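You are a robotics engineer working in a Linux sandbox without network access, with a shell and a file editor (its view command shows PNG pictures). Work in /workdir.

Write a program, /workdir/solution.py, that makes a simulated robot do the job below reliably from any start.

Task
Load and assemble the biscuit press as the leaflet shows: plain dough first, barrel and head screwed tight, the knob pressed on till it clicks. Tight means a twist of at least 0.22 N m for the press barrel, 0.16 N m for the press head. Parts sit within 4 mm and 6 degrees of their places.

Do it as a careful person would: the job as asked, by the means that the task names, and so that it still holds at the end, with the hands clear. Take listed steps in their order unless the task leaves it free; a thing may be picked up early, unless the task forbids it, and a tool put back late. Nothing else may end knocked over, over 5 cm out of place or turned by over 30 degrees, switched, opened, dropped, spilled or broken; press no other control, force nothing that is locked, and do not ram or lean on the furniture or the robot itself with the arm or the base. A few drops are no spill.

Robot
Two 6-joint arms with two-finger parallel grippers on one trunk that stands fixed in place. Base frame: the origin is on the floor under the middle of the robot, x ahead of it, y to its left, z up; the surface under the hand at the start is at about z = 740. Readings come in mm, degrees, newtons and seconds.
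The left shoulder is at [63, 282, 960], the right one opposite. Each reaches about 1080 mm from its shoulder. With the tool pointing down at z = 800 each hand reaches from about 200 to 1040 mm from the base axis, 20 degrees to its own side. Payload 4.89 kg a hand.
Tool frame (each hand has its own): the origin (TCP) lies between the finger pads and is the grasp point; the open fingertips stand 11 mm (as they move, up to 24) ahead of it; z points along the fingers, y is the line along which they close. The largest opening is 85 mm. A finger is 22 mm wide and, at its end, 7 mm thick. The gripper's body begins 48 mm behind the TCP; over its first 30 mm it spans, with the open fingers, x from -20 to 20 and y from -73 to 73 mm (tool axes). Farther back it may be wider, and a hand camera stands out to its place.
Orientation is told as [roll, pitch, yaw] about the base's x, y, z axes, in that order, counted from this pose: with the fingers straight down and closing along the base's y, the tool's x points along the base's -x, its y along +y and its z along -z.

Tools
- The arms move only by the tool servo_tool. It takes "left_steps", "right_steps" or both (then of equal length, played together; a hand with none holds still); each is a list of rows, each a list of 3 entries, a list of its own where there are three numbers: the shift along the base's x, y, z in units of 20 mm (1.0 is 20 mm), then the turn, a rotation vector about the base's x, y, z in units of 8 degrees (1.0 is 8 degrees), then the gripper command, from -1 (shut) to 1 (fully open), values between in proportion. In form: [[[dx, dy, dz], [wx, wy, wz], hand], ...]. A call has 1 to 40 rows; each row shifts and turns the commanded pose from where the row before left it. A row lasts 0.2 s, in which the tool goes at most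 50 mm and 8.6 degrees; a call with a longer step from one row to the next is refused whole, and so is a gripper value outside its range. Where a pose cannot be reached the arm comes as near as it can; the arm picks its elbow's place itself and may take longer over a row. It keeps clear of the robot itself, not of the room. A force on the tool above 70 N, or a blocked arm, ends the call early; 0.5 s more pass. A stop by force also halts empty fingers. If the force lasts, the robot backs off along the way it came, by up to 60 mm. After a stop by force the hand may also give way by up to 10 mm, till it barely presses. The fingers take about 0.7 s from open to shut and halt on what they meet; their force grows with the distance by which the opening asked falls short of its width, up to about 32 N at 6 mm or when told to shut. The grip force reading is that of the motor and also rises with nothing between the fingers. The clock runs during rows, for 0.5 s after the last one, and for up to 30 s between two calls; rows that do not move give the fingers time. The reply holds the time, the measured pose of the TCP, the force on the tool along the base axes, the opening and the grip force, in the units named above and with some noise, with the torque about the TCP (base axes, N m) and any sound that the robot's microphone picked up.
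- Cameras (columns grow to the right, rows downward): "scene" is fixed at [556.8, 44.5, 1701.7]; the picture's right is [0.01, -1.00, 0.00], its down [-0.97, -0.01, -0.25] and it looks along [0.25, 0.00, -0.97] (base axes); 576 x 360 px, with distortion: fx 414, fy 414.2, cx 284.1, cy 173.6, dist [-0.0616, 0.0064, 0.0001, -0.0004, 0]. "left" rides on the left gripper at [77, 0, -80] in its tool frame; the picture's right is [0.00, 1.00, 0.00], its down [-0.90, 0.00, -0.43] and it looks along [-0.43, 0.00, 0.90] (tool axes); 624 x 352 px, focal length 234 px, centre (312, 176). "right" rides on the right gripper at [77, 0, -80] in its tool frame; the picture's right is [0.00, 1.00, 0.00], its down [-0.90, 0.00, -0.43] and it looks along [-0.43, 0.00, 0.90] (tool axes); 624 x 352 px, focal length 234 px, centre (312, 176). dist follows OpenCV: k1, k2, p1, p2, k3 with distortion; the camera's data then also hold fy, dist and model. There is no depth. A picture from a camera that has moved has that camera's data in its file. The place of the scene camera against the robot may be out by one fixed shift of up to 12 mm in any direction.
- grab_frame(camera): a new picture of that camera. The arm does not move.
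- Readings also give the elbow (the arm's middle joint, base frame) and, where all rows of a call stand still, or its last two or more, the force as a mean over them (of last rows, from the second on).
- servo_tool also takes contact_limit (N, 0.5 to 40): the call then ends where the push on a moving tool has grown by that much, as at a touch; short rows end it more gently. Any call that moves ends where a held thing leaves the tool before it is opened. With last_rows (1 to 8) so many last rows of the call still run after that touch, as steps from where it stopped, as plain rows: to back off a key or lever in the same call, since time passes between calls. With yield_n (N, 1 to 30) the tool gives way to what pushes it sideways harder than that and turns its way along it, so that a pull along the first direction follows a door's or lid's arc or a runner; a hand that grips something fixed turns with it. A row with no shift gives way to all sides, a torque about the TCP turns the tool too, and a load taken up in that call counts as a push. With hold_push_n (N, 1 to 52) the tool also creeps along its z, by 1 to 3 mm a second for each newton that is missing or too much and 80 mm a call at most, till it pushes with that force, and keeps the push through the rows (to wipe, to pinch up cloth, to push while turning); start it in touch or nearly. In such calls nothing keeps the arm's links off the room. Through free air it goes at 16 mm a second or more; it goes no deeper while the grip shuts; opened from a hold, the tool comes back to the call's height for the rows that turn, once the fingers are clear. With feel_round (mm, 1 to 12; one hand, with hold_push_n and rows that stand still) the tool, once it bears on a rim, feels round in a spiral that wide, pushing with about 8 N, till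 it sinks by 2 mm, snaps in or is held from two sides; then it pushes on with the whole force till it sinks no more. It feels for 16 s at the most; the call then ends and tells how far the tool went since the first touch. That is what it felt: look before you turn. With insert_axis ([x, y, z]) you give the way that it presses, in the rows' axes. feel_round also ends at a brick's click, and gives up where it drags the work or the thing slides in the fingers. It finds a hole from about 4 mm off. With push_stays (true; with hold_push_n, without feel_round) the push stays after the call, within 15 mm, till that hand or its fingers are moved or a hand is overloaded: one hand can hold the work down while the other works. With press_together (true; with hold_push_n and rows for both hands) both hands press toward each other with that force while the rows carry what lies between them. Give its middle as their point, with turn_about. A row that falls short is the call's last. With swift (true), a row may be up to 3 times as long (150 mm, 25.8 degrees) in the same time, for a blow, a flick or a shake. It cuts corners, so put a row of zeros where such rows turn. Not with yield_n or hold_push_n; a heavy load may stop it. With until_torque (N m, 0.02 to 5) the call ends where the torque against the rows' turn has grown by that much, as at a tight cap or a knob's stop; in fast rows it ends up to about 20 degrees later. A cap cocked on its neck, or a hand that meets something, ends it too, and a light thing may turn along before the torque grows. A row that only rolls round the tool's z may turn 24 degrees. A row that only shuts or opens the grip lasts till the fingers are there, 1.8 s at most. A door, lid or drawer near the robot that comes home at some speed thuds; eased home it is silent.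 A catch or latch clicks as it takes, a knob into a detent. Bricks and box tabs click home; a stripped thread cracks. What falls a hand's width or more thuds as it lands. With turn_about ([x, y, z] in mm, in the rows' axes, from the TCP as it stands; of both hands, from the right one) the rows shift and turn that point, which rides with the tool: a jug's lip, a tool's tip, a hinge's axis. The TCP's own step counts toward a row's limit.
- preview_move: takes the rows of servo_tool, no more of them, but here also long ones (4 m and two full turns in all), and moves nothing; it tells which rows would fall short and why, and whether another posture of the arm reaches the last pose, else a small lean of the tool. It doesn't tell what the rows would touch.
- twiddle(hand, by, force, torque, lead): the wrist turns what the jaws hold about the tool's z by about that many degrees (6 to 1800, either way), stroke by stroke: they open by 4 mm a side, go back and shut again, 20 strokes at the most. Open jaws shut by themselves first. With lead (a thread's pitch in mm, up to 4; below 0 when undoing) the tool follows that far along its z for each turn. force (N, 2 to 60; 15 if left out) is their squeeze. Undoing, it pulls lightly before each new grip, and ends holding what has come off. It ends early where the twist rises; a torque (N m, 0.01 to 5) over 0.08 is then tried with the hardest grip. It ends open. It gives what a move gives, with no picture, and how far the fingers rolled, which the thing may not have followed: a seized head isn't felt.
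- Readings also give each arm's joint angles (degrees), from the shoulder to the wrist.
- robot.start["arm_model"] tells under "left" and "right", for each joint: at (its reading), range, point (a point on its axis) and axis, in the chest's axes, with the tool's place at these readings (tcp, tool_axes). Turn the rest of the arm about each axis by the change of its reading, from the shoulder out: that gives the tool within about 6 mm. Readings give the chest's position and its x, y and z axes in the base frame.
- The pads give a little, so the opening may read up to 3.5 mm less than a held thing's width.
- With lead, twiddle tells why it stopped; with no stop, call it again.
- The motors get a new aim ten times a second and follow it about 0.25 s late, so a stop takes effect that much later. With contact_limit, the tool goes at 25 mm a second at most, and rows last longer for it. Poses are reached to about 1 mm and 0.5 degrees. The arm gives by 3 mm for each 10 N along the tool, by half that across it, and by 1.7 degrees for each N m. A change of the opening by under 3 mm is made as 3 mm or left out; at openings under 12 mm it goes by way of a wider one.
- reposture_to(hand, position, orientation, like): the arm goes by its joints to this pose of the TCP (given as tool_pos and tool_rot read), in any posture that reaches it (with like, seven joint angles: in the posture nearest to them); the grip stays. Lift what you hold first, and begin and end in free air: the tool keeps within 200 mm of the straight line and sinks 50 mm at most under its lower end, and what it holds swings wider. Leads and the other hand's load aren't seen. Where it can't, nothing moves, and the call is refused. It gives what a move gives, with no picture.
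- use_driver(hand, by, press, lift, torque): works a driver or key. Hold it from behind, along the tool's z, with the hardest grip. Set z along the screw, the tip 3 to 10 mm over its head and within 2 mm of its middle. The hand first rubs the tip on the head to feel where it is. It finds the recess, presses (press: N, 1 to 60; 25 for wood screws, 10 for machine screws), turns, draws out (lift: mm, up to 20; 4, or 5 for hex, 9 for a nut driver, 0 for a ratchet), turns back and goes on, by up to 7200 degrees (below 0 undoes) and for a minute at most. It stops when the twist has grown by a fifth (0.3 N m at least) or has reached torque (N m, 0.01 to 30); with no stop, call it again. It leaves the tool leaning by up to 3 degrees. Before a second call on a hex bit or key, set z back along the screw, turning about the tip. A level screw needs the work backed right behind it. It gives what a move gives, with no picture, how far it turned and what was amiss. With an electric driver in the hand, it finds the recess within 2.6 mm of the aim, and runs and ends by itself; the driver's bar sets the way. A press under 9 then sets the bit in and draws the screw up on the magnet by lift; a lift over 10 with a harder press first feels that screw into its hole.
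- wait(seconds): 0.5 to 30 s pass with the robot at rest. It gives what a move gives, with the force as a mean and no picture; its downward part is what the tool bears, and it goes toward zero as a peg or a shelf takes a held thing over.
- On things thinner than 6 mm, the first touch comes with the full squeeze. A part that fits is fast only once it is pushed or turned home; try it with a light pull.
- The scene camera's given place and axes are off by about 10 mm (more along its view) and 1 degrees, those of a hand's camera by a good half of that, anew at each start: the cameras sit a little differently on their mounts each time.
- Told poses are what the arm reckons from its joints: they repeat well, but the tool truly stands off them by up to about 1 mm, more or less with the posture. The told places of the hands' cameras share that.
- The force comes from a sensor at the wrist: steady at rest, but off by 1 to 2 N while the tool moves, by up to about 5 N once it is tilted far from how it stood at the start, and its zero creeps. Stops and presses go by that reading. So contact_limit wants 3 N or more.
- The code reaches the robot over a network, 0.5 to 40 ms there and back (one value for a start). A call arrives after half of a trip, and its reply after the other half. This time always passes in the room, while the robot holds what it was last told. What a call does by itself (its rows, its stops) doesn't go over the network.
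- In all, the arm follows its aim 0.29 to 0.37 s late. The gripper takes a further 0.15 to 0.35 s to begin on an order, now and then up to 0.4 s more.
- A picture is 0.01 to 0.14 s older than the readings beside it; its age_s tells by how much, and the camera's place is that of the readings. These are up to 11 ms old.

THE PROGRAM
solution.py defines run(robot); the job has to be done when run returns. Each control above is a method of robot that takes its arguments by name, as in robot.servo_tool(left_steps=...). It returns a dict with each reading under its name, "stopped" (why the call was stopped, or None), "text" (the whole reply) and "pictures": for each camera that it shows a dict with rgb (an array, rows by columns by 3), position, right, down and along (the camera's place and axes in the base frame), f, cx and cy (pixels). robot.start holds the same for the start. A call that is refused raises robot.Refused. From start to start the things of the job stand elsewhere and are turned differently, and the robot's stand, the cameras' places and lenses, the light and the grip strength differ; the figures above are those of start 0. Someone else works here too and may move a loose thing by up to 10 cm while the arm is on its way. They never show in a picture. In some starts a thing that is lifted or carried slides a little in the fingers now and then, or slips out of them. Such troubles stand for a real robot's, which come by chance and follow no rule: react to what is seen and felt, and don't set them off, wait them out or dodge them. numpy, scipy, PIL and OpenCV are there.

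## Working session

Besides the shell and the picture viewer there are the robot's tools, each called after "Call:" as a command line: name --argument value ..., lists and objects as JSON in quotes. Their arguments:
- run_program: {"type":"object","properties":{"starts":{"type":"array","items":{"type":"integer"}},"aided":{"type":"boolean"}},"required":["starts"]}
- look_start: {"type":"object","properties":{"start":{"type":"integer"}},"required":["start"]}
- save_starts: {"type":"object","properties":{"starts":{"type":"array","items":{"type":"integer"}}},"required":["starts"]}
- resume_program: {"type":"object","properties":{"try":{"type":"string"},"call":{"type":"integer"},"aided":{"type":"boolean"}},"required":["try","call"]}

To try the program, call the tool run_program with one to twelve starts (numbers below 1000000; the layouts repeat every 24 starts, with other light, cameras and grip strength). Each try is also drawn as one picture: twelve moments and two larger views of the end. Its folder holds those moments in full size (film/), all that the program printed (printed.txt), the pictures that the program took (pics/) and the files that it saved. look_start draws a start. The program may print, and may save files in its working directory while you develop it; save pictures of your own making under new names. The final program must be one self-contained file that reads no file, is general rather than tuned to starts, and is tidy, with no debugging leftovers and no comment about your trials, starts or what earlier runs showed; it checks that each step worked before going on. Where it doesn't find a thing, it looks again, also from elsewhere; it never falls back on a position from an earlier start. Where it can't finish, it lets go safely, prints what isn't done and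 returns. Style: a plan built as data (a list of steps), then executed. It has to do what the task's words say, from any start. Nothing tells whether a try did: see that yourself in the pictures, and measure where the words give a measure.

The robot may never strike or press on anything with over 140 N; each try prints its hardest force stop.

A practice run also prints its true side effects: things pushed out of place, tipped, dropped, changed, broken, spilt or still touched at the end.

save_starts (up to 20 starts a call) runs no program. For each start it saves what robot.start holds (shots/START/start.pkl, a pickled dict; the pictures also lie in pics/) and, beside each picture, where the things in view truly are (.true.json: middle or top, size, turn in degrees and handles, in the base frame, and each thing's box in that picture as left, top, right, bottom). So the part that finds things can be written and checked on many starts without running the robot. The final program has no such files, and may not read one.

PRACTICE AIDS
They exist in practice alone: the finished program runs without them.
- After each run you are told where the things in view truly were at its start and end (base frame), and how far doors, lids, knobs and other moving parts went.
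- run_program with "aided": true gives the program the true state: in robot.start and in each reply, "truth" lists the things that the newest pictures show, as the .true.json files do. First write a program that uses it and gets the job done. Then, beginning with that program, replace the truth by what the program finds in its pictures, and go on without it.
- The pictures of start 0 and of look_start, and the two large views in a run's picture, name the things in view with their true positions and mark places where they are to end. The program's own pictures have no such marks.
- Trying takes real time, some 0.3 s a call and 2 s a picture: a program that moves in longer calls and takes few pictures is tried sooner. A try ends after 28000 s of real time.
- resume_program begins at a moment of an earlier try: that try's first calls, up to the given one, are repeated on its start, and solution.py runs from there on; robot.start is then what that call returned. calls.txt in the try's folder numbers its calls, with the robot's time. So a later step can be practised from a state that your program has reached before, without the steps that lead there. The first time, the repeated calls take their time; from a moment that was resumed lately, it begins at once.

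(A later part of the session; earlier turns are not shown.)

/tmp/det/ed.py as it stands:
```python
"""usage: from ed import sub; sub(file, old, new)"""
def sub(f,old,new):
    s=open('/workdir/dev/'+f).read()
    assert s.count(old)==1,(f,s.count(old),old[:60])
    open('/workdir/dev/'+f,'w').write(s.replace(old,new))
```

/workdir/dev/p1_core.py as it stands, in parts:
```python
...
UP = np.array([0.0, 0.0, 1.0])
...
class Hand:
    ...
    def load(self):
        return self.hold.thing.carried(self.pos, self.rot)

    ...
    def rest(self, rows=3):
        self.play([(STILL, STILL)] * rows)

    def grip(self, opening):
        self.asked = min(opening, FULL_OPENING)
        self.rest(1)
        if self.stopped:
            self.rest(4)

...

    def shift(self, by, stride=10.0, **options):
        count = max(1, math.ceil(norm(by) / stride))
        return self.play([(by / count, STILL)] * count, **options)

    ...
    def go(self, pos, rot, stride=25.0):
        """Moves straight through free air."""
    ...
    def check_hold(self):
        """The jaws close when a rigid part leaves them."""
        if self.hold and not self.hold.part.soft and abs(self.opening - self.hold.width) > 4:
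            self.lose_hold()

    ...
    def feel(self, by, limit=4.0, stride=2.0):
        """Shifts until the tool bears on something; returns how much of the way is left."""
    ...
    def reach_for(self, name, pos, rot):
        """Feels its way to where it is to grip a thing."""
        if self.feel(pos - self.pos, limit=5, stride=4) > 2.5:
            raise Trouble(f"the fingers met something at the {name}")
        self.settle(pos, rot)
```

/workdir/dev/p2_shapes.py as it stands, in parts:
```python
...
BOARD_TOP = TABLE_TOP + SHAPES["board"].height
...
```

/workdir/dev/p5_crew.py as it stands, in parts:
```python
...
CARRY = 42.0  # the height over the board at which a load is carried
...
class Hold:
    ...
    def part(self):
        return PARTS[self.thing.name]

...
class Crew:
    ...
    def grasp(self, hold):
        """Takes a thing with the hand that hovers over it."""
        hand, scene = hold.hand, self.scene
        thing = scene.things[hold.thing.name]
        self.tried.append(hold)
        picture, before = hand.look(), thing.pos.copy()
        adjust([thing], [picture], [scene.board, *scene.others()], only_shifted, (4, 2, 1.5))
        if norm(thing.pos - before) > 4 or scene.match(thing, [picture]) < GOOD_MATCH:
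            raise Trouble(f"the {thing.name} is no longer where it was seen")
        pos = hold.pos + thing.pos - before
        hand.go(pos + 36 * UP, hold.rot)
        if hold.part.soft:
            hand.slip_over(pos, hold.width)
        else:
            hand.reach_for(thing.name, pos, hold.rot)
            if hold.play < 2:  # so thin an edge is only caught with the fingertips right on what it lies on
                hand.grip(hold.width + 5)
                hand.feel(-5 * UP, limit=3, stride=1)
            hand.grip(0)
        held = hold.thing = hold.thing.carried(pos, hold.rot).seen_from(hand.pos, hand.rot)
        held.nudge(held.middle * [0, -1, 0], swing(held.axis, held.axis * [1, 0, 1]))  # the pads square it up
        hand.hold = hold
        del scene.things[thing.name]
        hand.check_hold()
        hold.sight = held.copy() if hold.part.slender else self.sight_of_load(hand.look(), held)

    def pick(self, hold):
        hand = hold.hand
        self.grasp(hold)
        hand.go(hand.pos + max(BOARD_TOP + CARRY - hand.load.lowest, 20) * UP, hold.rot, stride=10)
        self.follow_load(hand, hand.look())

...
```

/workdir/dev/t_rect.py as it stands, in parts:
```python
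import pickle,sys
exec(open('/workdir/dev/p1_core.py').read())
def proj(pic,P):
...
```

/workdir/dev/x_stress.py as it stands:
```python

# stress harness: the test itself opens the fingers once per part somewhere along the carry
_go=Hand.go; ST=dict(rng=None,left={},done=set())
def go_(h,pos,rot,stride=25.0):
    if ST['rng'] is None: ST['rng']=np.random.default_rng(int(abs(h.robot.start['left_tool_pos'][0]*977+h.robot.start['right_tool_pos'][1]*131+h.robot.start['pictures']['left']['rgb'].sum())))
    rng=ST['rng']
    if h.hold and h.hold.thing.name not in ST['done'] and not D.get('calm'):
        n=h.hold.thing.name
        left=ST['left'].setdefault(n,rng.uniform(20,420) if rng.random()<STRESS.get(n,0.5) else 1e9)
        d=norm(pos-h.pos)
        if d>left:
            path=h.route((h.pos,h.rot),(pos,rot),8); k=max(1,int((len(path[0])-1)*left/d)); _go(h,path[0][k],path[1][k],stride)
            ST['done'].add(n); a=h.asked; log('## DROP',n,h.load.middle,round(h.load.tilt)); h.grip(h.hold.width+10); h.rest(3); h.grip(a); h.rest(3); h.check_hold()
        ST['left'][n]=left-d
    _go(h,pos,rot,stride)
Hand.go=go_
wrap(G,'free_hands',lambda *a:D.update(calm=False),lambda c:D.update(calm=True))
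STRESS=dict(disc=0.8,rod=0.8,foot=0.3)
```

Call:
run_program --starts '[243,248,5]' --aided true

```text
start 243: the program ran to its end; ended at 1100 s after 866 calls; force stops 0; side effects: none; picture: runs/093_start243/film.png
truly, at the start (base frame, mm): biscuit press foot middle [844.0, -47.0, 765.0], turned -91.0 degrees; star disc middle [887.0, 182.0, 793.0], turned -91.0 degrees; plain dough log middle [965.0, -69.0, 769.0], turned -92.0 degrees; cocoa dough log middle [726.0, 6.0, 769.0], turned -122.0 degrees; press piston middle [753.0, -92.0, 765.0], turned 93.0 degrees; press rod middle [886.0, 112.0, 813.0], turned -91.0 degrees; press barrel middle [805.0, 63.0, 802.0], turned -91.0 degrees; press head middle [974.0, 7.0, 765.0], turned -55.0 degrees; press knob middle [910.0, -285.0, 764.0], turned -25.0 degrees
truly, at the end (base frame, mm): biscuit press foot middle [844.0, -47.0, 765.0], turned -91.0 degrees; star disc middle [770.0, 166.0, 753.0], turned -94.0 degrees; plain dough log middle [966.0, -69.0, 769.0], turned -93.0 degrees; cocoa dough log middle [727.0, 6.0, 769.0], turned -122.0 degrees; press piston middle [753.0, -92.0, 765.0], turned 93.0 degrees; press rod middle [886.0, 112.0, 813.0], turned -91.0 degrees; press barrel middle [806.0, 63.0, 802.0], turned -91.0 degrees; press head middle [974.0, 7.0, 765.0], turned -55.0 degrees; press knob middle [911.0, -285.0, 764.0], turned -25.0 degrees; door middle [250.0, 622.0, 999.0], turned to 0.0 degrees (shut 0.0, open 100.0)
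truly, parts that move: door lever turns from 0 (shut) to 40 (open) degrees: -0 at the start, -0 to -0 on the way, -0 at the end; door turns from 0 (shut) to 100 (open) degrees: 0 at the start, 0 to 0 on the way, 0 at the end
(3, 0, 47.5) 0 [(48.7, 1), (48.4, 1), (47.9, 1), (47.9, 1), (47.6, 0), (47.6, 1)]
(3, 47.5, 47.5) 5 [(47.9, 8), (54.3, 0), (48.4, 2), (48.4, 2), (48.4, 2), (47.9, 0)]
(3, 46, 46) 6 [(47.9, 19), (47.9, 16), (48.4, 16), (48.4, 16), (48.4, 18), (48.4, 18)]
(3, 48.6, 48.6) 3 [(48.4, 2), (49.6, 1), (47.9, 2), (49.6, 1), (49.3, 1), (48.4, 3)]

start 248: the program ran to its end; ended at 1068 s after 891 calls; force stops 0; side effects: none; picture: runs/093_start248/film.png
truly, at the start (base frame, mm): biscuit press foot middle [857.0, 36.0, 765.0], turned -93.0 degrees; star disc middle [908.0, 264.0, 793.0], turned -93.0 degrees; plain dough log middle [772.0, 338.0, 769.0], turned 166.0 degrees; cocoa dough log middle [816.0, -140.0, 769.0], turned -23.0 degrees; press piston middle [738.0, -198.0, 765.0], turned 46.0 degrees; press rod middle [905.0, 194.0, 813.0], turned -93.0 degrees; press barrel middle [820.0, 131.0, 776.0], turned 97.0 degrees; press head middle [763.0, 30.0, 765.0], turned -99.0 degrees; press knob middle [913.0, -174.0, 764.0], turned 29.0 degrees
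truly, at the end (base frame, mm): biscuit press foot middle [858.0, 36.0, 765.0], turned -93.0 degrees; star disc middle [740.0, 214.0, 753.0], turned -93.0 degrees; plain dough log middle [773.0, 338.0, 769.0], turned 166.0 degrees; cocoa dough log middle [816.0, -140.0, 769.0], turned -23.0 degrees; press piston middle [739.0, -198.0, 765.0], turned 46.0 degrees; press rod middle [905.0, 194.0, 813.0], turned -93.0 degrees; press barrel middle [817.0, 154.0, 777.0], turned 97.0 degrees; press head middle [763.0, 30.0, 765.0], turned -99.0 degrees; press knob middle [913.0, -174.0, 764.0], turned 29.0 degrees; door lever middle [539.0, 672.0, 1021.0], turned to -0.0 degrees (shut 0.0, open 40.0); door middle [250.0, 672.0, 999.0], turned to 0.0 degrees (shut 0.0, open 100.0)
truly, parts that move: door lever turns from 0 (shut) to 40 (open) degrees: -0 at the start, -0 to -0 on the way, -0 at the end; door turns from 0 (shut) to 100 (open) degrees: 0 at the start, 0 to 0 on the way, 0 at the end
(3, 0, 47.5) 3 [(48.3, 1), (47.7, 0), (48.3, 2), (47.7, 0), (48.0, 0), (48.3, 1)]
(3, 47.5, 47.5) 5 [(48.3, 2), (47.7, 6), (48.3, 2), (48.3, 7), (47.7, 0), (48.3, 4)]
(3, 46, 46) 6 [(48.3, 17), (47.7, 17), (48.3, 17), (48.3, 17), (48.3, 18), (47.7, 17)]
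(3, 48.6, 48.6) 6 [(48.0, 3), (48.9, 3), (48.3, 3), (48.3, 3), (48.0, 3), (47.7, 8)]

start 5: the program ran to its end; ended at 1045 s after 856 calls; force stops 0; side effects: none; picture: runs/093_start5/film.png
truly, at the start (base frame, mm): biscuit press foot middle [804.0, -121.0, 765.0], turned 120.0 degrees; star disc middle [865.0, 157.0, 793.0], turned -92.0 degrees; plain dough log middle [741.0, 183.0, 769.0], turned 105.0 degrees; cocoa dough log middle [927.0, -281.0, 769.0], turned 159.0 degrees; press piston middle [926.0, -175.0, 765.0], turned 51.0 degrees; press rod middle [862.0, 87.0, 813.0], turned -92.0 degrees; press barrel middle [774.0, 17.0, 776.0], turned -2.0 degrees; press head middle [695.0, -212.0, 765.0], turned 178.0 degrees; press knob middle [857.0, -264.0, 764.0], turned 146.0 degrees; door lever middle [489.0, 622.0, 1021.0], turned to -0.0 degrees (shut 0.0, open 40.0)
truly, at the end (base frame, mm): biscuit press foot middle [804.0, -121.0, 765.0], turned 120.0 degrees; star disc middle [692.0, 108.0, 753.0], turned -88.0 degrees; plain dough log middle [741.0, 182.0, 769.0], turned 105.0 degrees; cocoa dough log middle [927.0, -281.0, 769.0], turned 159.0 degrees; press piston middle [926.0, -175.0, 765.0], turned 51.0 degrees; press rod middle [862.0, 87.0, 813.0], turned -92.0 degrees; press barrel middle [796.0, 16.0, 777.0], turned -2.0 degrees; press head middle [695.0, -212.0, 765.0], turned 178.0 degrees; press knob middle [857.0, -264.0, 764.0], turned 146.0 degrees
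truly, parts that move: door lever turns from 0 (shut) to 40 (open) degrees: -0 at the start, -0 to -0 on the way, -0 at the end
(3, 0, 47.5) 3 [(47.6, 1), (47.6, 1), (48.5, 2), (47.9, 1), (47.9, 0), (47.9, 1)]
(3, 47.5, 47.5) 4 [(48.5, 2), (48.5, 8), (48.5, 2), (47.9, 23), (47.9, 2), (48.5, 2)]
(3, 46, 46) 6 [(47.6, 17), (47.6, 18), (47.6, 17), (47.9, 17), (48.5, 18), (48.5, 18)]
(3, 48.6, 48.6) 6 [(48.5, 5), (47.6, 3), (47.6, 8), (47.9, 9), (47.9, 8), (48.5, 9)]
```

```bash
cd /workdir/dev; cat > /tmp/e.py <<'EOF'
from ed import sub
sub('p5_crew.py','''        else:
            hand.reach_for(thing.name, pos, hold.rot)
            if hold.play < 2:  # so thin an edge is only caught with the fingertips right on what it lies on
                hand.grip(hold.width + 5)
                hand.feel(-5 * UP, limit=3, stride=1)
            hand.grip(0)
''','''        elif hold.play < 2:
            hand.reach_for(thing.name, pos, hold.rot)
            hand.pinch_off(hold.width)
        else:
            hand.reach_for(thing.name, pos, hold.rot)
            hand.grip(0)
''')
sub('p1_core.py','''    def shift(self, by, stride=10.0, **options):''','''    def pinch_off(self, width):
        """Grips a thin thing with the fingertips right on what it lies on; a full squeeze would shoot it out."""
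        self.grip(width + 5)
        self.feel(-5 * UP, limit=3, stride=1)
        self.shift(-3 * UP)
        self.grip(width - 3.2)
        self.rest(6)

    def shift(self, by, stride=10.0, **options):''')
sub('p1_core.py','''        if self.hold and not self.hold.part.soft and abs(self.opening - self.hold.width) > 4:
''','''        if self.hold and not self.hold.part.soft and (abs(self.opening - self.hold.width) > 4 or self.opening < self.asked + 0.8):
''')
sub('p5_crew.py','''        hand = hold.hand
        self.grasp(hold)
        hand.go(hand.pos + max(BOARD_TOP + CARRY - hand.load.lowest, 20) * UP, hold.rot, stride=10)''','''        hand, stride = hold.hand, 2 if hold.play < 2 else 10
        self.grasp(hold)
        hand.go(hand.pos + max(BOARD_TOP + CARRY - hand.load.lowest, 20) * UP, hold.rot, stride)''')
EOF
PYTHONPATH=. python /tmp/e.py; grep -n "check_hold" p*.py; sed -i 's/^STRESS=.*/STRESS=dict(disc=0.6,rod=1.0,foot=0.1,barrel=0.1,head=0.15,piston=0.1,knob=0.2,plain=0.5,cocoa=0.5)/' x_stress.py; ./build.sh x_stress.py
```

```text
p1_core.py:316:            self.check_hold()
p1_core.py:319:    def check_hold(self):
p1_core.py:345:            self.check_hold()
p5_crew.py:152:        hand.check_hold()
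p5_crew.py:337:        hand.check_hold()
p5_crew.py:357:        hand.check_hold()
p6_steps.py:315:        hand.check_hold()
p6_steps.py:323:        hand.check_hold()
2209 ../solution.py
```

Call:
run_program --starts '[252,253,254,255,256,257,258,259,260,261,262,263]' --aided true

```text
start 252: the program ran to its end; ended at 3148 s after 1893 calls; force stops 0; side effects: none; picture: runs/094_start252/film.png
truly, at the start (base frame, mm): biscuit press foot middle [853.0, 38.0, 765.0], turned -92.0 degrees; star disc middle [901.0, 267.0, 793.0], turned -92.0 degrees; plain dough log middle [970.0, 71.0, 769.0], turned -71.0 degrees; cocoa dough log middle [772.0, -76.0, 769.0], turned -132.0 degrees; press piston middle [729.0, -156.0, 765.0], turned -141.0 degrees; press rod middle [898.0, 197.0, 813.0], turned -92.0 degrees; press barrel middle [817.0, 150.0, 802.0], turned -92.0 degrees; press head middle [727.0, 61.0, 765.0], turned -88.0 degrees; press knob middle [908.0, -244.0, 752.0], turned -98.0 degrees; beech holder middle [900.0, 237.0, 772.0], turned -92.0 degrees; green prep board middle [854.0, 78.0, 746.0], turned -92.0 degrees
truly, at the end (base frame, mm): biscuit press foot middle [766.0, 30.0, 765.0], turned -98.0 degrees; press rod middle [806.0, 170.0, 757.0], turned -57.0 degrees; press barrel middle [766.0, 30.0, 820.0], turned 42.0 degrees; press head middle [766.0, 30.0, 874.0], turned 66.0 degrees; press knob middle [908.0, -244.0, 752.0], turned -98.0 degrees; door middle [250.0, 722.0, 999.0], turned to 0.0 degrees (shut 0.0, open 100.0)
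truly, parts that move: door turns from 0 (shut) to 100 (open) degrees: 0 at the start, 0 to 0 on the way, 0 at the end
stand the foot within reach: the foot is not between the fingers
done: stand the foot within reach
lay the disc in the foot: the disc is not between the fingers
done: lay the disc in the foot
done: screw the barrel on
barrel tightened with 0.38 N m
done: tighten the barrel
load the plain dough: the plain is not between the fingers
load the plain dough: the plain is not in the press
done: load the plain dough
done: load the cocoa dough
done: put the piston in
done: screw the head on
head tightened with 0.28 N m
done: tighten the head
put the rod in: the rod is not between the fingers
put the rod in: the rod is not in sight
put the rod in: the rod is not in sight
put the rod in: the rod is not in sight
put the rod in: the rod is not in sight
put the rod in: the rod is not in sight
put the rod in: the rod is not in sight
put the rod in: the rod is not in sight
NOT DONE: put the rod in
NOT DONE: press the knob on

start 253: the program ran to its end; ended at 1621 s after 1097 calls; force stops 0; side effects: none; picture: runs/094_start253/film.png
truly, at the start (base frame, mm): biscuit press foot middle [865.0, 72.0, 765.0], turned -99.0 degrees; star disc middle [879.0, 311.0, 793.0], turned -91.0 degrees; plain dough log middle [701.0, 310.0, 769.0], turned -153.0 degrees; cocoa dough log middle [768.0, -148.0, 769.0], turned -119.0 degrees; press piston middle [705.0, 85.0, 765.0], turned -128.0 degrees; press rod middle [878.0, 241.0, 813.0], turned -91.0 degrees; press barrel middle [797.0, 193.0, 802.0], turned -91.0 degrees; press head middle [930.0, -154.0, 765.0], turned 114.0 degrees; press knob middle [845.0, -80.0, 764.0], turned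 -178.0 degrees; beech holder middle [879.0, 281.0, 772.0], turned -91.0 degrees
truly, at the end (base frame, mm): biscuit press foot middle [767.0, -2.0, 765.0], turned -99.0 degrees; press piston middle [767.0, -2.0, 853.0], turned -127.0 degrees; press rod middle [767.0, -2.0, 907.0], turned -101.0 degrees; press barrel middle [767.0, -2.0, 820.0], turned 48.0 degrees; press head middle [767.0, -2.0, 874.0], turned -58.0 degrees; press knob middle [767.0, -2.0, 963.0], turned -62.0 degrees
truly, parts that move: door turns from 0 (shut) to 100 (open) degrees: 0 at the start, 0 to 0 on the way, 0 at the end
done: stand the foot within reach
done: lay the disc in the foot
done: screw the barrel on
barrel tightened with 0.41 N m
done: tighten the barrel
load the plain dough: the plain is not between the fingers
load the plain dough: the plain is not in the press
done: load the plain dough
done: load the cocoa dough
done: put the piston in
screw the head on: the head is not between the fingers
done: screw the head on
head tightened with 0.27 N m
done: tighten the head
put the rod in: the rod is not between the fingers
done: put the rod in
done: press the knob on

start 254: the program ran to its end; ended at 1904 s after 1288 calls; force stops 0; side effects: none; picture: runs/094_start254/film.png
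truly, at the start (base frame, mm): biscuit press foot middle [843.0, 39.0, 765.0], turned 40.0 degrees; star disc middle [840.0, 270.0, 793.0], turned -89.0 degrees; plain dough log middle [686.0, 238.0, 769.0], turned 89.0 degrees; cocoa dough log middle [670.0, -147.0, 769.0], turned 65.0 degrees; press piston middle [896.0, -193.0, 765.0], turned 92.0 degrees; press rod middle [841.0, 201.0, 813.0], turned -89.0 degrees; press barrel middle [762.0, 149.0, 802.0], turned -89.0 degrees; press head middle [670.0, 78.0, 765.0], turned 168.0 degrees; press knob middle [865.0, -121.0, 764.0], turned -118.0 degrees; beech holder middle [841.0, 240.0, 772.0], turned -89.0 degrees; green prep board middle [803.0, 80.0, 746.0], turned -89.0 degrees
truly, at the end (base frame, mm): biscuit press foot middle [768.0, 2.0, 765.0], turned 40.0 degrees; press piston middle [768.0, 2.0, 853.0], turned 97.0 degrees; press rod middle [768.0, 1.0, 907.0], turned -88.0 degrees; press barrel middle [768.0, 2.0, 820.0], turned 50.0 degrees; press head middle [768.0, 2.0, 874.0], turned -37.0 degrees; press knob middle [768.0, 2.0, 963.0], turned -6.0 degrees
truly, parts that move: door turns from 0 (shut) to 100 (open) degrees: 0 at the start, 0 to 0 on the way, 0 at the end
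done: stand the foot within reach
done: lay the disc in the foot
done: screw the barrel on
barrel tightened with 0.33 N m
done: tighten the barrel
load the plain dough: the plain is not between the fingers
load the plain dough: the plain is not in the press
done: load the plain dough
load the cocoa dough: the cocoa is not between the fingers
load the cocoa dough: the cocoa is not in the press
done: load the cocoa dough
done: put the piston in
done: screw the head on
head tightened with 0.27 N m
done: tighten the head
put the rod in: the rod is not between the fingers
done: put the rod in
done: press the knob on

start 255: the program ran to its end; ended at 2074 s after 1470 calls; force stops 0; side effects: none; picture: runs/094_start255/film.png
truly, at the start (base frame, mm): biscuit press foot middle [860.0, -76.0, 765.0], turned -87.0 degrees; star disc middle [889.0, 156.0, 793.0], turned -87.0 degrees; plain dough log middle [811.0, 242.0, 769.0], turned 59.0 degrees; cocoa dough log middle [941.0, -34.0, 769.0], turned -8.0 degrees; press piston middle [770.0, -207.0, 765.0], turned 9.0 degrees; press rod middle [892.0, 86.0, 813.0], turned -87.0 degrees; press barrel middle [819.0, 16.0, 776.0], turned 28.0 degrees; press head middle [746.0, -110.0, 765.0], turned -172.0 degrees; press knob middle [871.0, -269.0, 764.0], turned 29.0 degrees; beech holder middle [890.0, 126.0, 772.0], turned -87.0 degrees; green prep board middle [858.0, -36.0, 746.0], turned -87.0 degrees
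truly, at the end (base frame, mm): biscuit press foot middle [759.0, 16.0, 765.0], turned -100.0 degrees; press rod middle [759.0, 16.0, 907.0], turned -63.0 degrees; press barrel middle [759.0, 16.0, 820.0], turned -79.0 degrees; press head middle [759.0, 16.0, 874.0], turned 23.0 degrees; press knob middle [759.0, 17.0, 963.0], turned -79.0 degrees; door lever middle [539.0, 622.0, 1021.0], turned to -0.0 degrees (shut 0.0, open 40.0); door middle [250.0, 622.0, 999.0], turned to 0.0 degrees (shut 0.0, open 100.0)
truly, parts that move: door turns from 0 (shut) to 100 (open) degrees: 0 at the start, 0 to 0 on the way, 0 at the end; door lever turns from 0 (shut) to 40 (open) degrees: -0 at the start, -0 to -0 on the way, -0 at the end
stand the foot within reach: the foot is not between the fingers
done: stand the foot within reach
done: lay the disc in the foot
screw the barrel on: the barrel takes no thread
done: screw the barrel on
barrel tightened with 0.35 N m
done: tighten the barrel
done: load the plain dough
load the cocoa dough: the cocoa is not between the fingers
load the cocoa dough: the cocoa is not in the press
done: load the cocoa dough
done: put the piston in
done: screw the head on
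head tightened with 0.26 N m
done: tighten the head
put the rod in: the rod is not between the fingers
done: put the rod in
press the knob on: the knob is not between the fingers
done: press the knob on

start 256: the program ran to its end; ended at 1670 s after 1156 calls; force stops 0; side effects: none; picture: runs/094_start256/film.png
truly, at the start (base frame, mm): biscuit press foot middle [833.0, 12.0, 765.0], turned 94.0 degrees; star disc middle [832.0, 237.0, 793.0], turned -90.0 degrees; plain dough log middle [681.0, -31.0, 769.0], turned 32.0 degrees; cocoa dough log middle [885.0, -298.0, 759.0], turned -160.0 degrees; press piston middle [758.0, -265.0, 760.0], turned -120.0 degrees; press rod middle [832.0, 167.0, 813.0], turned -90.0 degrees; press barrel middle [752.0, 117.0, 802.0], turned -90.0 degrees; press head middle [915.0, 111.0, 765.0], turned 12.0 degrees; press knob middle [858.0, -199.0, 764.0], turned -145.0 degrees; beech holder middle [832.0, 207.0, 772.0], turned -90.0 degrees; green prep board middle [791.0, 47.0, 746.0], turned -90.0 degrees
truly, at the end (base frame, mm): biscuit press foot middle [778.0, -5.0, 765.0], turned 95.0 degrees; press piston middle [778.0, -5.0, 853.0], turned -108.0 degrees; press rod middle [778.0, -4.0, 907.0], turned -94.0 degrees; press barrel middle [778.0, -5.0, 820.0], turned 50.0 degrees; press head middle [778.0, -5.0, 874.0], turned 168.0 degrees; press knob middle [778.0, -4.0, 963.0], turned -31.0 degrees
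truly, parts that move: door turns from 0 (shut) to 100 (open) degrees: 0 at the start, 0 to 0 on the way, 0 at the end
done: stand the foot within reach
done: lay the disc in the foot
done: screw the barrel on
barrel tightened with 0.40 N m
done: tighten the barrel
done: load the plain dough
load the cocoa dough: the cocoa is not between the fingers
load the cocoa dough: the cocoa is not in the press
done: load the cocoa dough
done: put the piston in
done: screw the head on
head tightened with 0.30 N m
done: tighten the head
put the rod in: the rod is not between the fingers
done: put the rod in
done: press the knob on

start 257: the program ran to its end; ended at 3712 s after 2141 calls; force stops 0; side effects: none; picture: runs/094_start257/film.png
truly, at the start (base frame, mm): biscuit press foot middle [871.0, -3.0, 765.0], turned 1.0 degrees; star disc middle [868.0, 176.0, 793.0], turned -94.0 degrees; plain dough log middle [868.0, 267.0, 769.0], turned 6.0 degrees; cocoa dough log middle [741.0, -276.0, 769.0], turned 51.0 degrees; press piston middle [765.0, -97.0, 765.0], turned 33.0 degrees; press rod middle [863.0, 106.0, 813.0], turned -94.0 degrees; press barrel middle [770.0, 16.0, 776.0], turned 84.0 degrees; press head middle [887.0, -202.0, 765.0], turned 158.0 degrees; press knob middle [856.0, -279.0, 764.0], turned -64.0 degrees; beech holder middle [866.0, 146.0, 772.0], turned -94.0 degrees; door lever middle [489.0, 622.0, 1021.0], turned to -0.0 degrees (shut 0.0, open 40.0)
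truly, at the end (base frame, mm): biscuit press foot middle [719.0, 5.0, 765.0], turned -8.0 degrees; press rod middle [719.0, 5.0, 907.0], turned 110.0 degrees; press barrel middle [719.0, 5.0, 820.0], turned -33.0 degrees; press head middle [719.0, 5.0, 874.0], turned 0.0 degrees; press knob middle [719.0, 4.0, 963.0], turned -178.0 degrees; door lever middle [489.0, 622.0, 1021.0], turned to -0.0 degrees (shut 0.0, open 40.0)
truly, parts that move: door lever turns from 0 (shut) to 40 (open) degrees: -0 at the start, -0 to -0 on the way, -0 at the end; door turns from 0 (shut) to 100 (open) degrees: 0 at the start, 0 to 0 on the way, 0 at the end
done: stand the foot within reach
done: lay the disc in the foot
screw the barrel on: the barrel takes no thread
screw the barrel on: the barrel is not between the fingers
done: screw the barrel on
barrel tightened with 0.32 N m
done: tighten the barrel
done: load the plain dough
load the cocoa dough: the cocoa is not between the fingers
load the cocoa dough: the cocoa is not in the press
done: load the cocoa dough
put the piston in: the piston is not between the fingers
put the piston in: the piston is not in the press
done: put the piston in
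done: screw the head on
head tightened with 0.22 N m
done: tighten the head
put the rod in: the rod is not between the fingers
put the rod in: the rod does not stay upright
put the rod in: the rod does not stay upright
put the rod in: the rod does not stay upright
put the rod in: the rod is not between the fingers
done: put the rod in
done: press the knob on

start 258: the program ran to its end; ended at 1708 s after 1152 calls; force stops 0; side effects: none; picture: runs/094_start258/film.png
truly, at the start (base frame, mm): biscuit press foot middle [867.0, 66.0, 765.0], turned 171.0 degrees; star disc middle [867.0, 275.0, 793.0], turned -93.0 degrees; plain dough log middle [689.0, 199.0, 769.0], turned 94.0 degrees; cocoa dough log middle [683.0, 54.0, 769.0], turned 54.0 degrees; press piston middle [895.0, -154.0, 765.0], turned -164.0 degrees; press rod middle [863.0, 205.0, 813.0], turned -93.0 degrees; press barrel middle [781.0, 159.0, 802.0], turned -93.0 degrees; press head middle [726.0, -37.0, 765.0], turned 67.0 degrees; press knob middle [835.0, -174.0, 764.0], turned -93.0 degrees; beech holder middle [865.0, 245.0, 772.0], turned -93.0 degrees; green prep board middle [818.0, 88.0, 746.0], turned -93.0 degrees
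truly, at the end (base frame, mm): biscuit press foot middle [782.0, 4.0, 765.0], turned 161.0 degrees; press piston middle [781.0, 4.0, 853.0], turned -159.0 degrees; press rod middle [781.0, 4.0, 907.0], turned -101.0 degrees; press barrel middle [782.0, 4.0, 820.0], turned 39.0 degrees; press head middle [782.0, 4.0, 874.0], turned -94.0 degrees; press knob middle [781.0, 4.0, 963.0], turned 22.0 degrees; door lever middle [489.0, 722.0, 1021.0], turned to -0.0 degrees (shut 0.0, open 40.0)
truly, parts that move: door lever turns from 0 (shut) to 40 (open) degrees: -0 at the start, -0 to -0 on the way, -0 at the end; door turns from 0 (shut) to 100 (open) degrees: 0 at the start, 0 to 0 on the way, 0 at the end
done: stand the foot within reach
lay the disc in the foot: the disc is not between the fingers
done: lay the disc in the foot
done: screw the barrel on
barrel tightened with 0.37 N m
done: tighten the barrel
load the plain dough: the plain is not between the fingers
load the plain dough: the plain is not in the press
while drawing back: the right hand cannot reach [844.  -0. 950.]
done: load the plain dough
done: load the cocoa dough
done: put the piston in
done: screw the head on
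head tightened with 0.28 N m
done: tighten the head
put the rod in: the rod is not between the fingers
done: put the rod in
done: press the knob on

start 259: the program ran to its end; ended at 1632 s after 1022 calls; force stops 0; side effects: none; picture: runs/094_start259/film.png
truly, at the start (base frame, mm): biscuit press foot middle [904.0, -91.0, 765.0], turned -89.0 degrees; star disc middle [895.0, 185.0, 793.0], turned -90.0 degrees; plain dough log middle [782.0, 191.0, 769.0], turned 99.0 degrees; cocoa dough log middle [968.0, 75.0, 769.0], turned -58.0 degrees; press piston middle [751.0, -318.0, 760.0], turned -109.0 degrees; press rod middle [895.0, 115.0, 813.0], turned -90.0 degrees; press barrel middle [815.0, 65.0, 802.0], turned -90.0 degrees; press head middle [722.0, -90.0, 765.0], turned -1.0 degrees; press knob middle [918.0, -232.0, 764.0], turned 5.0 degrees; beech holder middle [895.0, 155.0, 772.0], turned -90.0 degrees; green prep board middle [855.0, -5.0, 746.0], turned -90.0 degrees
truly, at the end (base frame, mm): biscuit press foot middle [757.0, 0.0, 765.0], turned -108.0 degrees; plain dough log middle [775.0, 350.0, 759.0], turned -104.0 degrees; cocoa dough log middle [968.0, 75.0, 769.0], turned -58.0 degrees; press piston middle [751.0, -318.0, 760.0], turned -109.0 degrees; press rod middle [895.0, 115.0, 813.0], turned -90.0 degrees; press barrel middle [757.0, 0.0, 820.0], turned 24.0 degrees; press head middle [722.0, -90.0, 765.0], turned -1.0 degrees; press knob middle [918.0, -232.0, 764.0], turned 5.0 degrees; door lever middle [539.0, 622.0, 1021.0], turned to -0.0 degrees (shut 0.0, open 40.0); door middle [250.0, 622.0, 999.0], turned to 0.0 degrees (shut 0.0, open 100.0)
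truly, parts that move: door turns from 0 (shut) to 100 (open) degrees: 0 at the start, 0 to 0 on the way, 0 at the end; door lever turns from 0 (shut) to 40 (open) degrees: -0 at the start, -0 to -0 on the way, -0 at the end
done: stand the foot within reach
done: lay the disc in the foot
done: screw the barrel on
barrel tightened with 0.40 N m
done: tighten the barrel
load the plain dough: the plain is not between the fingers
load the plain dough: the plain is not in the press
load the plain dough: the plain is not between the fingers
load the plain dough: the plain is not between the fingers
load the plain dough: the plain is not between the fingers
load the plain dough: the plain is not between the fingers
load the plain dough: the plain is not between the fingers
load the plain dough: the plain is not between the fingers
NOT DONE: load the plain dough
NOT DONE: load the cocoa dough
NOT DONE: put the piston in
NOT DONE: screw the head on
NOT DONE: tighten the head
NOT DONE: put the rod in
NOT DONE: press the knob on

start 260: the program ran to its end; ended at 2159 s after 1551 calls; force stops 0; side effects: none; picture: runs/094_start260/film.png
truly, at the start (base frame, mm): biscuit press foot middle [817.0, -41.0, 765.0], turned -4.0 degrees; star disc middle [887.0, 207.0, 793.0], turned -89.0 degrees; plain dough log middle [810.0, 251.0, 769.0], turned -127.0 degrees; cocoa dough log middle [737.0, -300.0, 764.0], turned -55.0 degrees; press piston middle [977.0, -111.0, 765.0], turned -82.0 degrees; press rod middle [888.0, 137.0, 813.0], turned -89.0 degrees; press barrel middle [851.0, 67.0, 776.0], turned 78.0 degrees; press head middle [729.0, 69.0, 765.0], turned -46.0 degrees; press knob middle [862.0, -311.0, 758.0], turned -5.0 degrees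; door lever middle [539.0, 622.0, 1021.0], turned to -0.0 degrees (shut 0.0, open 40.0); beech holder middle [888.0, 177.0, 772.0], turned -89.0 degrees
truly, at the end (base frame, mm): biscuit press foot middle [753.0, -36.0, 765.0], turned -4.0 degrees; press piston middle [753.0, -36.0, 853.0], turned -75.0 degrees; press rod middle [754.0, -36.0, 907.0], turned -80.0 degrees; press barrel middle [753.0, -36.0, 820.0], turned -166.0 degrees; press head middle [753.0, -36.0, 874.0], turned 100.0 degrees; press knob middle [753.0, -36.0, 963.0], turned -143.0 degrees; door middle [250.0, 622.0, 999.0], turned to 0.0 degrees (shut 0.0, open 100.0)
truly, parts that move: door lever turns from 0 (shut) to 40 (open) degrees: -0 at the start, -0 to -0 on the way, -0 at the end; door turns from 0 (shut) to 100 (open) degrees: 0 at the start, 0 to 0 on the way, 0 at the end
done: stand the foot within reach
done: lay the disc in the foot
screw the barrel on: the barrel is not between the fingers
screw the barrel on: the barrel takes no thread
done: screw the barrel on
barrel tightened with 0.38 N m
done: tighten the barrel
load the plain dough: the plain is not between the fingers
load the plain dough: the plain is not in the press
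done: load the plain dough
done: load the cocoa dough
done: put the piston in
done: screw the head on
head tightened with 0.27 N m
done: tighten the head
put the rod in: the rod is not between the fingers
done: put the rod in
done: press the knob on

start 261: the program ran to its end; ended at 3376 s after 2035 calls; force stops 0; side effects: none; picture: runs/094_start261/film.png
truly, at the start (base frame, mm): biscuit press foot middle [878.0, -30.0, 765.0], turned -109.0 degrees; star disc middle [846.0, 186.0, 793.0], turned -90.0 degrees; plain dough log middle [758.0, 264.0, 769.0], turned -24.0 degrees; cocoa dough log middle [683.0, 23.0, 769.0], turned -51.0 degrees; press piston middle [799.0, -198.0, 765.0], turned 51.0 degrees; press rod middle [847.0, 116.0, 813.0], turned -90.0 degrees; press barrel middle [778.0, -55.0, 777.0], turned -4.0 degrees; press head middle [928.0, -212.0, 765.0], turned -52.0 degrees; press knob middle [851.0, -298.0, 764.0], turned 96.0 degrees; beech holder middle [846.0, 156.0, 772.0], turned -90.0 degrees
truly, at the end (base frame, mm): biscuit press foot middle [706.0, 99.0, 765.0], turned -62.0 degrees; press piston middle [706.0, 100.0, 853.0], turned 91.0 degrees; press rod middle [774.0, 480.0, 745.0], turned 87.0 degrees; press barrel middle [706.0, 99.0, 820.0], turned -97.0 degrees; press head middle [706.0, 99.0, 874.0], turned -171.0 degrees; press knob middle [851.0, -298.0, 764.0], turned 96.0 degrees
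truly, parts that move: door turns from 0 (shut) to 100 (open) degrees: 0 at the start, 0 to 0 on the way, 0 at the end
done: stand the foot within reach
lay the disc in the foot: the disc is not between the fingers
done: lay the disc in the foot
done: screw the barrel on
barrel tightened with 0.40 N m
done: tighten the barrel
load the plain dough: the plain is not between the fingers
load the plain dough: the plain is not in the press
done: load the plain dough
load the cocoa dough: the cocoa is not between the fingers
load the cocoa dough: the cocoa is not in the press
done: load the cocoa dough
put the piston in: the piston is not between the fingers
done: put the piston in
screw the head on: the head is not between the fingers
done: screw the head on
head tightened with 0.27 N m
done: tighten the head
put the rod in: the rod is not between the fingers
put the rod in: the rod is not in the press
put the rod in: the rod is not in the press
put the rod in: the rod is not in the press
put the rod in: the rod is not in the press
put the rod in: the rod is not in the press
put the rod in: the rod is not in the press
put the rod in: the rod is not in the press
NOT DONE: put the rod in
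NOT DONE: press the knob on

start 262: the program ran to its end; ended at 1673 s after 1200 calls; force stops 0; side effects: none; picture: runs/094_start262/film.png
truly, at the start (base frame, mm): biscuit press foot middle [814.0, 87.0, 765.0], turned -90.0 degrees; star disc middle [855.0, 317.0, 793.0], turned -90.0 degrees; plain dough log middle [957.0, 292.0, 769.0], turned -93.0 degrees; cocoa dough log middle [940.0, 110.0, 769.0], turned 139.0 degrees; press piston middle [736.0, -67.0, 765.0], turned -150.0 degrees; press rod middle [855.0, 247.0, 813.0], turned -90.0 degrees; press barrel middle [775.0, 197.0, 802.0], turned -90.0 degrees; press head middle [693.0, 16.0, 765.0], turned -116.0 degrees; press knob middle [823.0, -192.0, 752.0], turned 69.0 degrees; beech holder middle [855.0, 287.0, 772.0], turned -90.0 degrees; green prep board middle [814.0, 127.0, 746.0], turned -90.0 degrees
truly, at the end (base frame, mm): biscuit press foot middle [788.0, 2.0, 765.0], turned -94.0 degrees; press piston middle [788.0, 2.0, 853.0], turned -153.0 degrees; press rod middle [788.0, 2.0, 907.0], turned -93.0 degrees; press barrel middle [788.0, 2.0, 820.0], turned 47.0 degrees; press head middle [788.0, 2.0, 874.0], turned 49.0 degrees; press knob middle [788.0, 3.0, 963.0], turned 94.0 degrees; door lever middle [489.0, 772.0, 1021.0], turned to -0.0 degrees (shut 0.0, open 40.0)
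truly, parts that move: door lever turns from 0 (shut) to 40 (open) degrees: -0 at the start, -0 to -0 on the way, -0 at the end; door turns from 0 (shut) to 100 (open) degrees: 0 at the start, 0 to 0 on the way, 0 at the end
stand the foot within reach: the foot is not between the fingers
done: stand the foot within reach
lay the disc in the foot: the disc is not between the fingers
done: lay the disc in the foot
done: screw the barrel on
barrel tightened with 0.40 N m
done: tighten the barrel
done: load the plain dough
load the cocoa dough: the cocoa is not between the fingers
done: load the cocoa dough
done: put the piston in
done: screw the head on
head tightened with 0.24 N m
done: tighten the head
put the rod in: the rod is not between the fingers
done: put the rod in
done: press the knob on

start 263: the program ran to its end; ended at 2212 s after 1449 calls; force stops 0; side effects: none; picture: runs/094_start263/film.png
truly, at the start (base frame, mm): biscuit press foot middle [806.0, 62.0, 765.0], turned -14.0 degrees; star disc middle [853.0, 329.0, 793.0], turned -88.0 degrees; plain dough log middle [726.0, 274.0, 769.0], turned -115.0 degrees; cocoa dough log middle [684.0, 167.0, 769.0], turned -105.0 degrees; press piston middle [688.0, -48.0, 765.0], turned 67.0 degrees; press rod middle [855.0, 259.0, 813.0], turned -88.0 degrees; press barrel middle [844.0, 184.0, 776.0], turned 92.0 degrees; press head middle [947.0, -117.0, 765.0], turned -121.0 degrees; press knob middle [815.0, -79.0, 764.0], turned 63.0 degrees; beech holder middle [854.0, 299.0, 772.0], turned -88.0 degrees
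truly, at the end (base frame, mm): biscuit press foot middle [749.0, 48.0, 765.0], turned -23.0 degrees; press rod middle [749.0, 48.0, 907.0], turned 150.0 degrees; press barrel middle [749.0, 48.0, 820.0], turned 88.0 degrees; press head middle [749.0, 48.0, 874.0], turned 77.0 degrees; press knob middle [750.0, 48.0, 963.0], turned 132.0 degrees
truly, parts that move: door turns from 0 (shut) to 100 (open) degrees: 0 at the start, 0 to 0 on the way, 0 at the end
stand the foot within reach: the foot is not between the fingers
done: stand the foot within reach
lay the disc in the foot: the disc is not between the fingers
done: lay the disc in the foot
screw the barrel on: the barrel takes no thread
screw the barrel on: the barrel is not between the fingers
done: screw the barrel on
barrel tightened with 0.40 N m
done: tighten the barrel
done: load the plain dough
done: load the cocoa dough
done: put the piston in
done: screw the head on
head tightened with 0.27 N m
done: tighten the head
put the rod in: the rod is not between the fingers
put the rod in: cannot reshape array of size 0 into shape (0,newaxis,2)
done: put the rod in
done: press the knob on
```

```bash
cd /workdir; ls; ls dev; ls runs | tail -30; wc -l dev/p*.py; cat dev/lg.sh; cat dev/build.sh
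```

```text
__pycache__
dev
layouts.pkl
m0.png
m1.png
pics
runs
shots
solution.py
start0
v.png
base.py
build.sh
cal.pkl
col.pkl
data.py
dry.py
ed.py
good_068.py.bak
layouts.pkl
lg.sh
lib.py
mont.py
p1_core.py
p2_shapes.py
p3_vision.py
p4_finding.py
p5_crew.py
p5_crew.py.cradle_tip
p5_crew.py.push_tip
p6_steps.py
pics.py
raw.py
res.py
t_bar.py
t_bsz.py
t_cal.py
t_cal2.py
t_cal3.py
t_col.py
t_col2.py
t_crop.py
t_dbg.py
t_det.py
t_gmm.py
t_groove.py
t_hough.py
t_ik.py
t_knob.py
t_knob2.py
t_odds.py
t_off.py
t_ov.py
t_p.py
t_prof.py
t_prof2.py
t_rect.py
t_res.py
t_rings.py
t_rod.py
t_rod2.py
t_show.py
t_slide.py
t_tilt.py
t_tipdbg.py
t_tipmap.py
x_data.py
x_debug.py
x_look.py
x_profiles.py
x_res.py
x_stress.py
x_t1.py
x_t2.py
x_t3.py
x_t4.py
x_t5.py
089_start249
089_start250
089_start251
090_start16
090_start3
090_start40
090_start5
091_start134
091_start243
091_start248
091_start5
092_start134
092_start243
092_start248
092_start5
093_start243
093_start248
093_start5
094_start252
094_start253
094_start254
094_start255
094_start256
094_start257
094_start258
094_start259
094_start260
094_start261
094_start262
094_start263
   357 dev/p1_core.py
   159 dev/p2_shapes.py
   173 dev/p3_vision.py
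   355 dev/p4_finding.py
   539 dev/p5_crew.py
   525 dev/p6_steps.py
    21 dev/pics.py
  2129 total
#!/bin/bash
# lg.sh RUN from to : filtered log between call numbers
awk -v a=${2:-0} -v b=${3:-99999} '{n=substr($1,2)+0} n>=a && n<=b' /workdir/runs/$1/log.txt | grep -v "${4:-contact_limit\|hold_push\| {\} }" | cut -c1-${W:-210}
#!/bin/bash
cd /workdir/dev
if [ "$1" = final ]; then cat p[0-9]_*.py > ../solution.py; else cat p[0-9]_*.py x_debug.py $1 > ../solution.py; fi
python -m py_compile ../solution.py && wc -l ../solution.py
```

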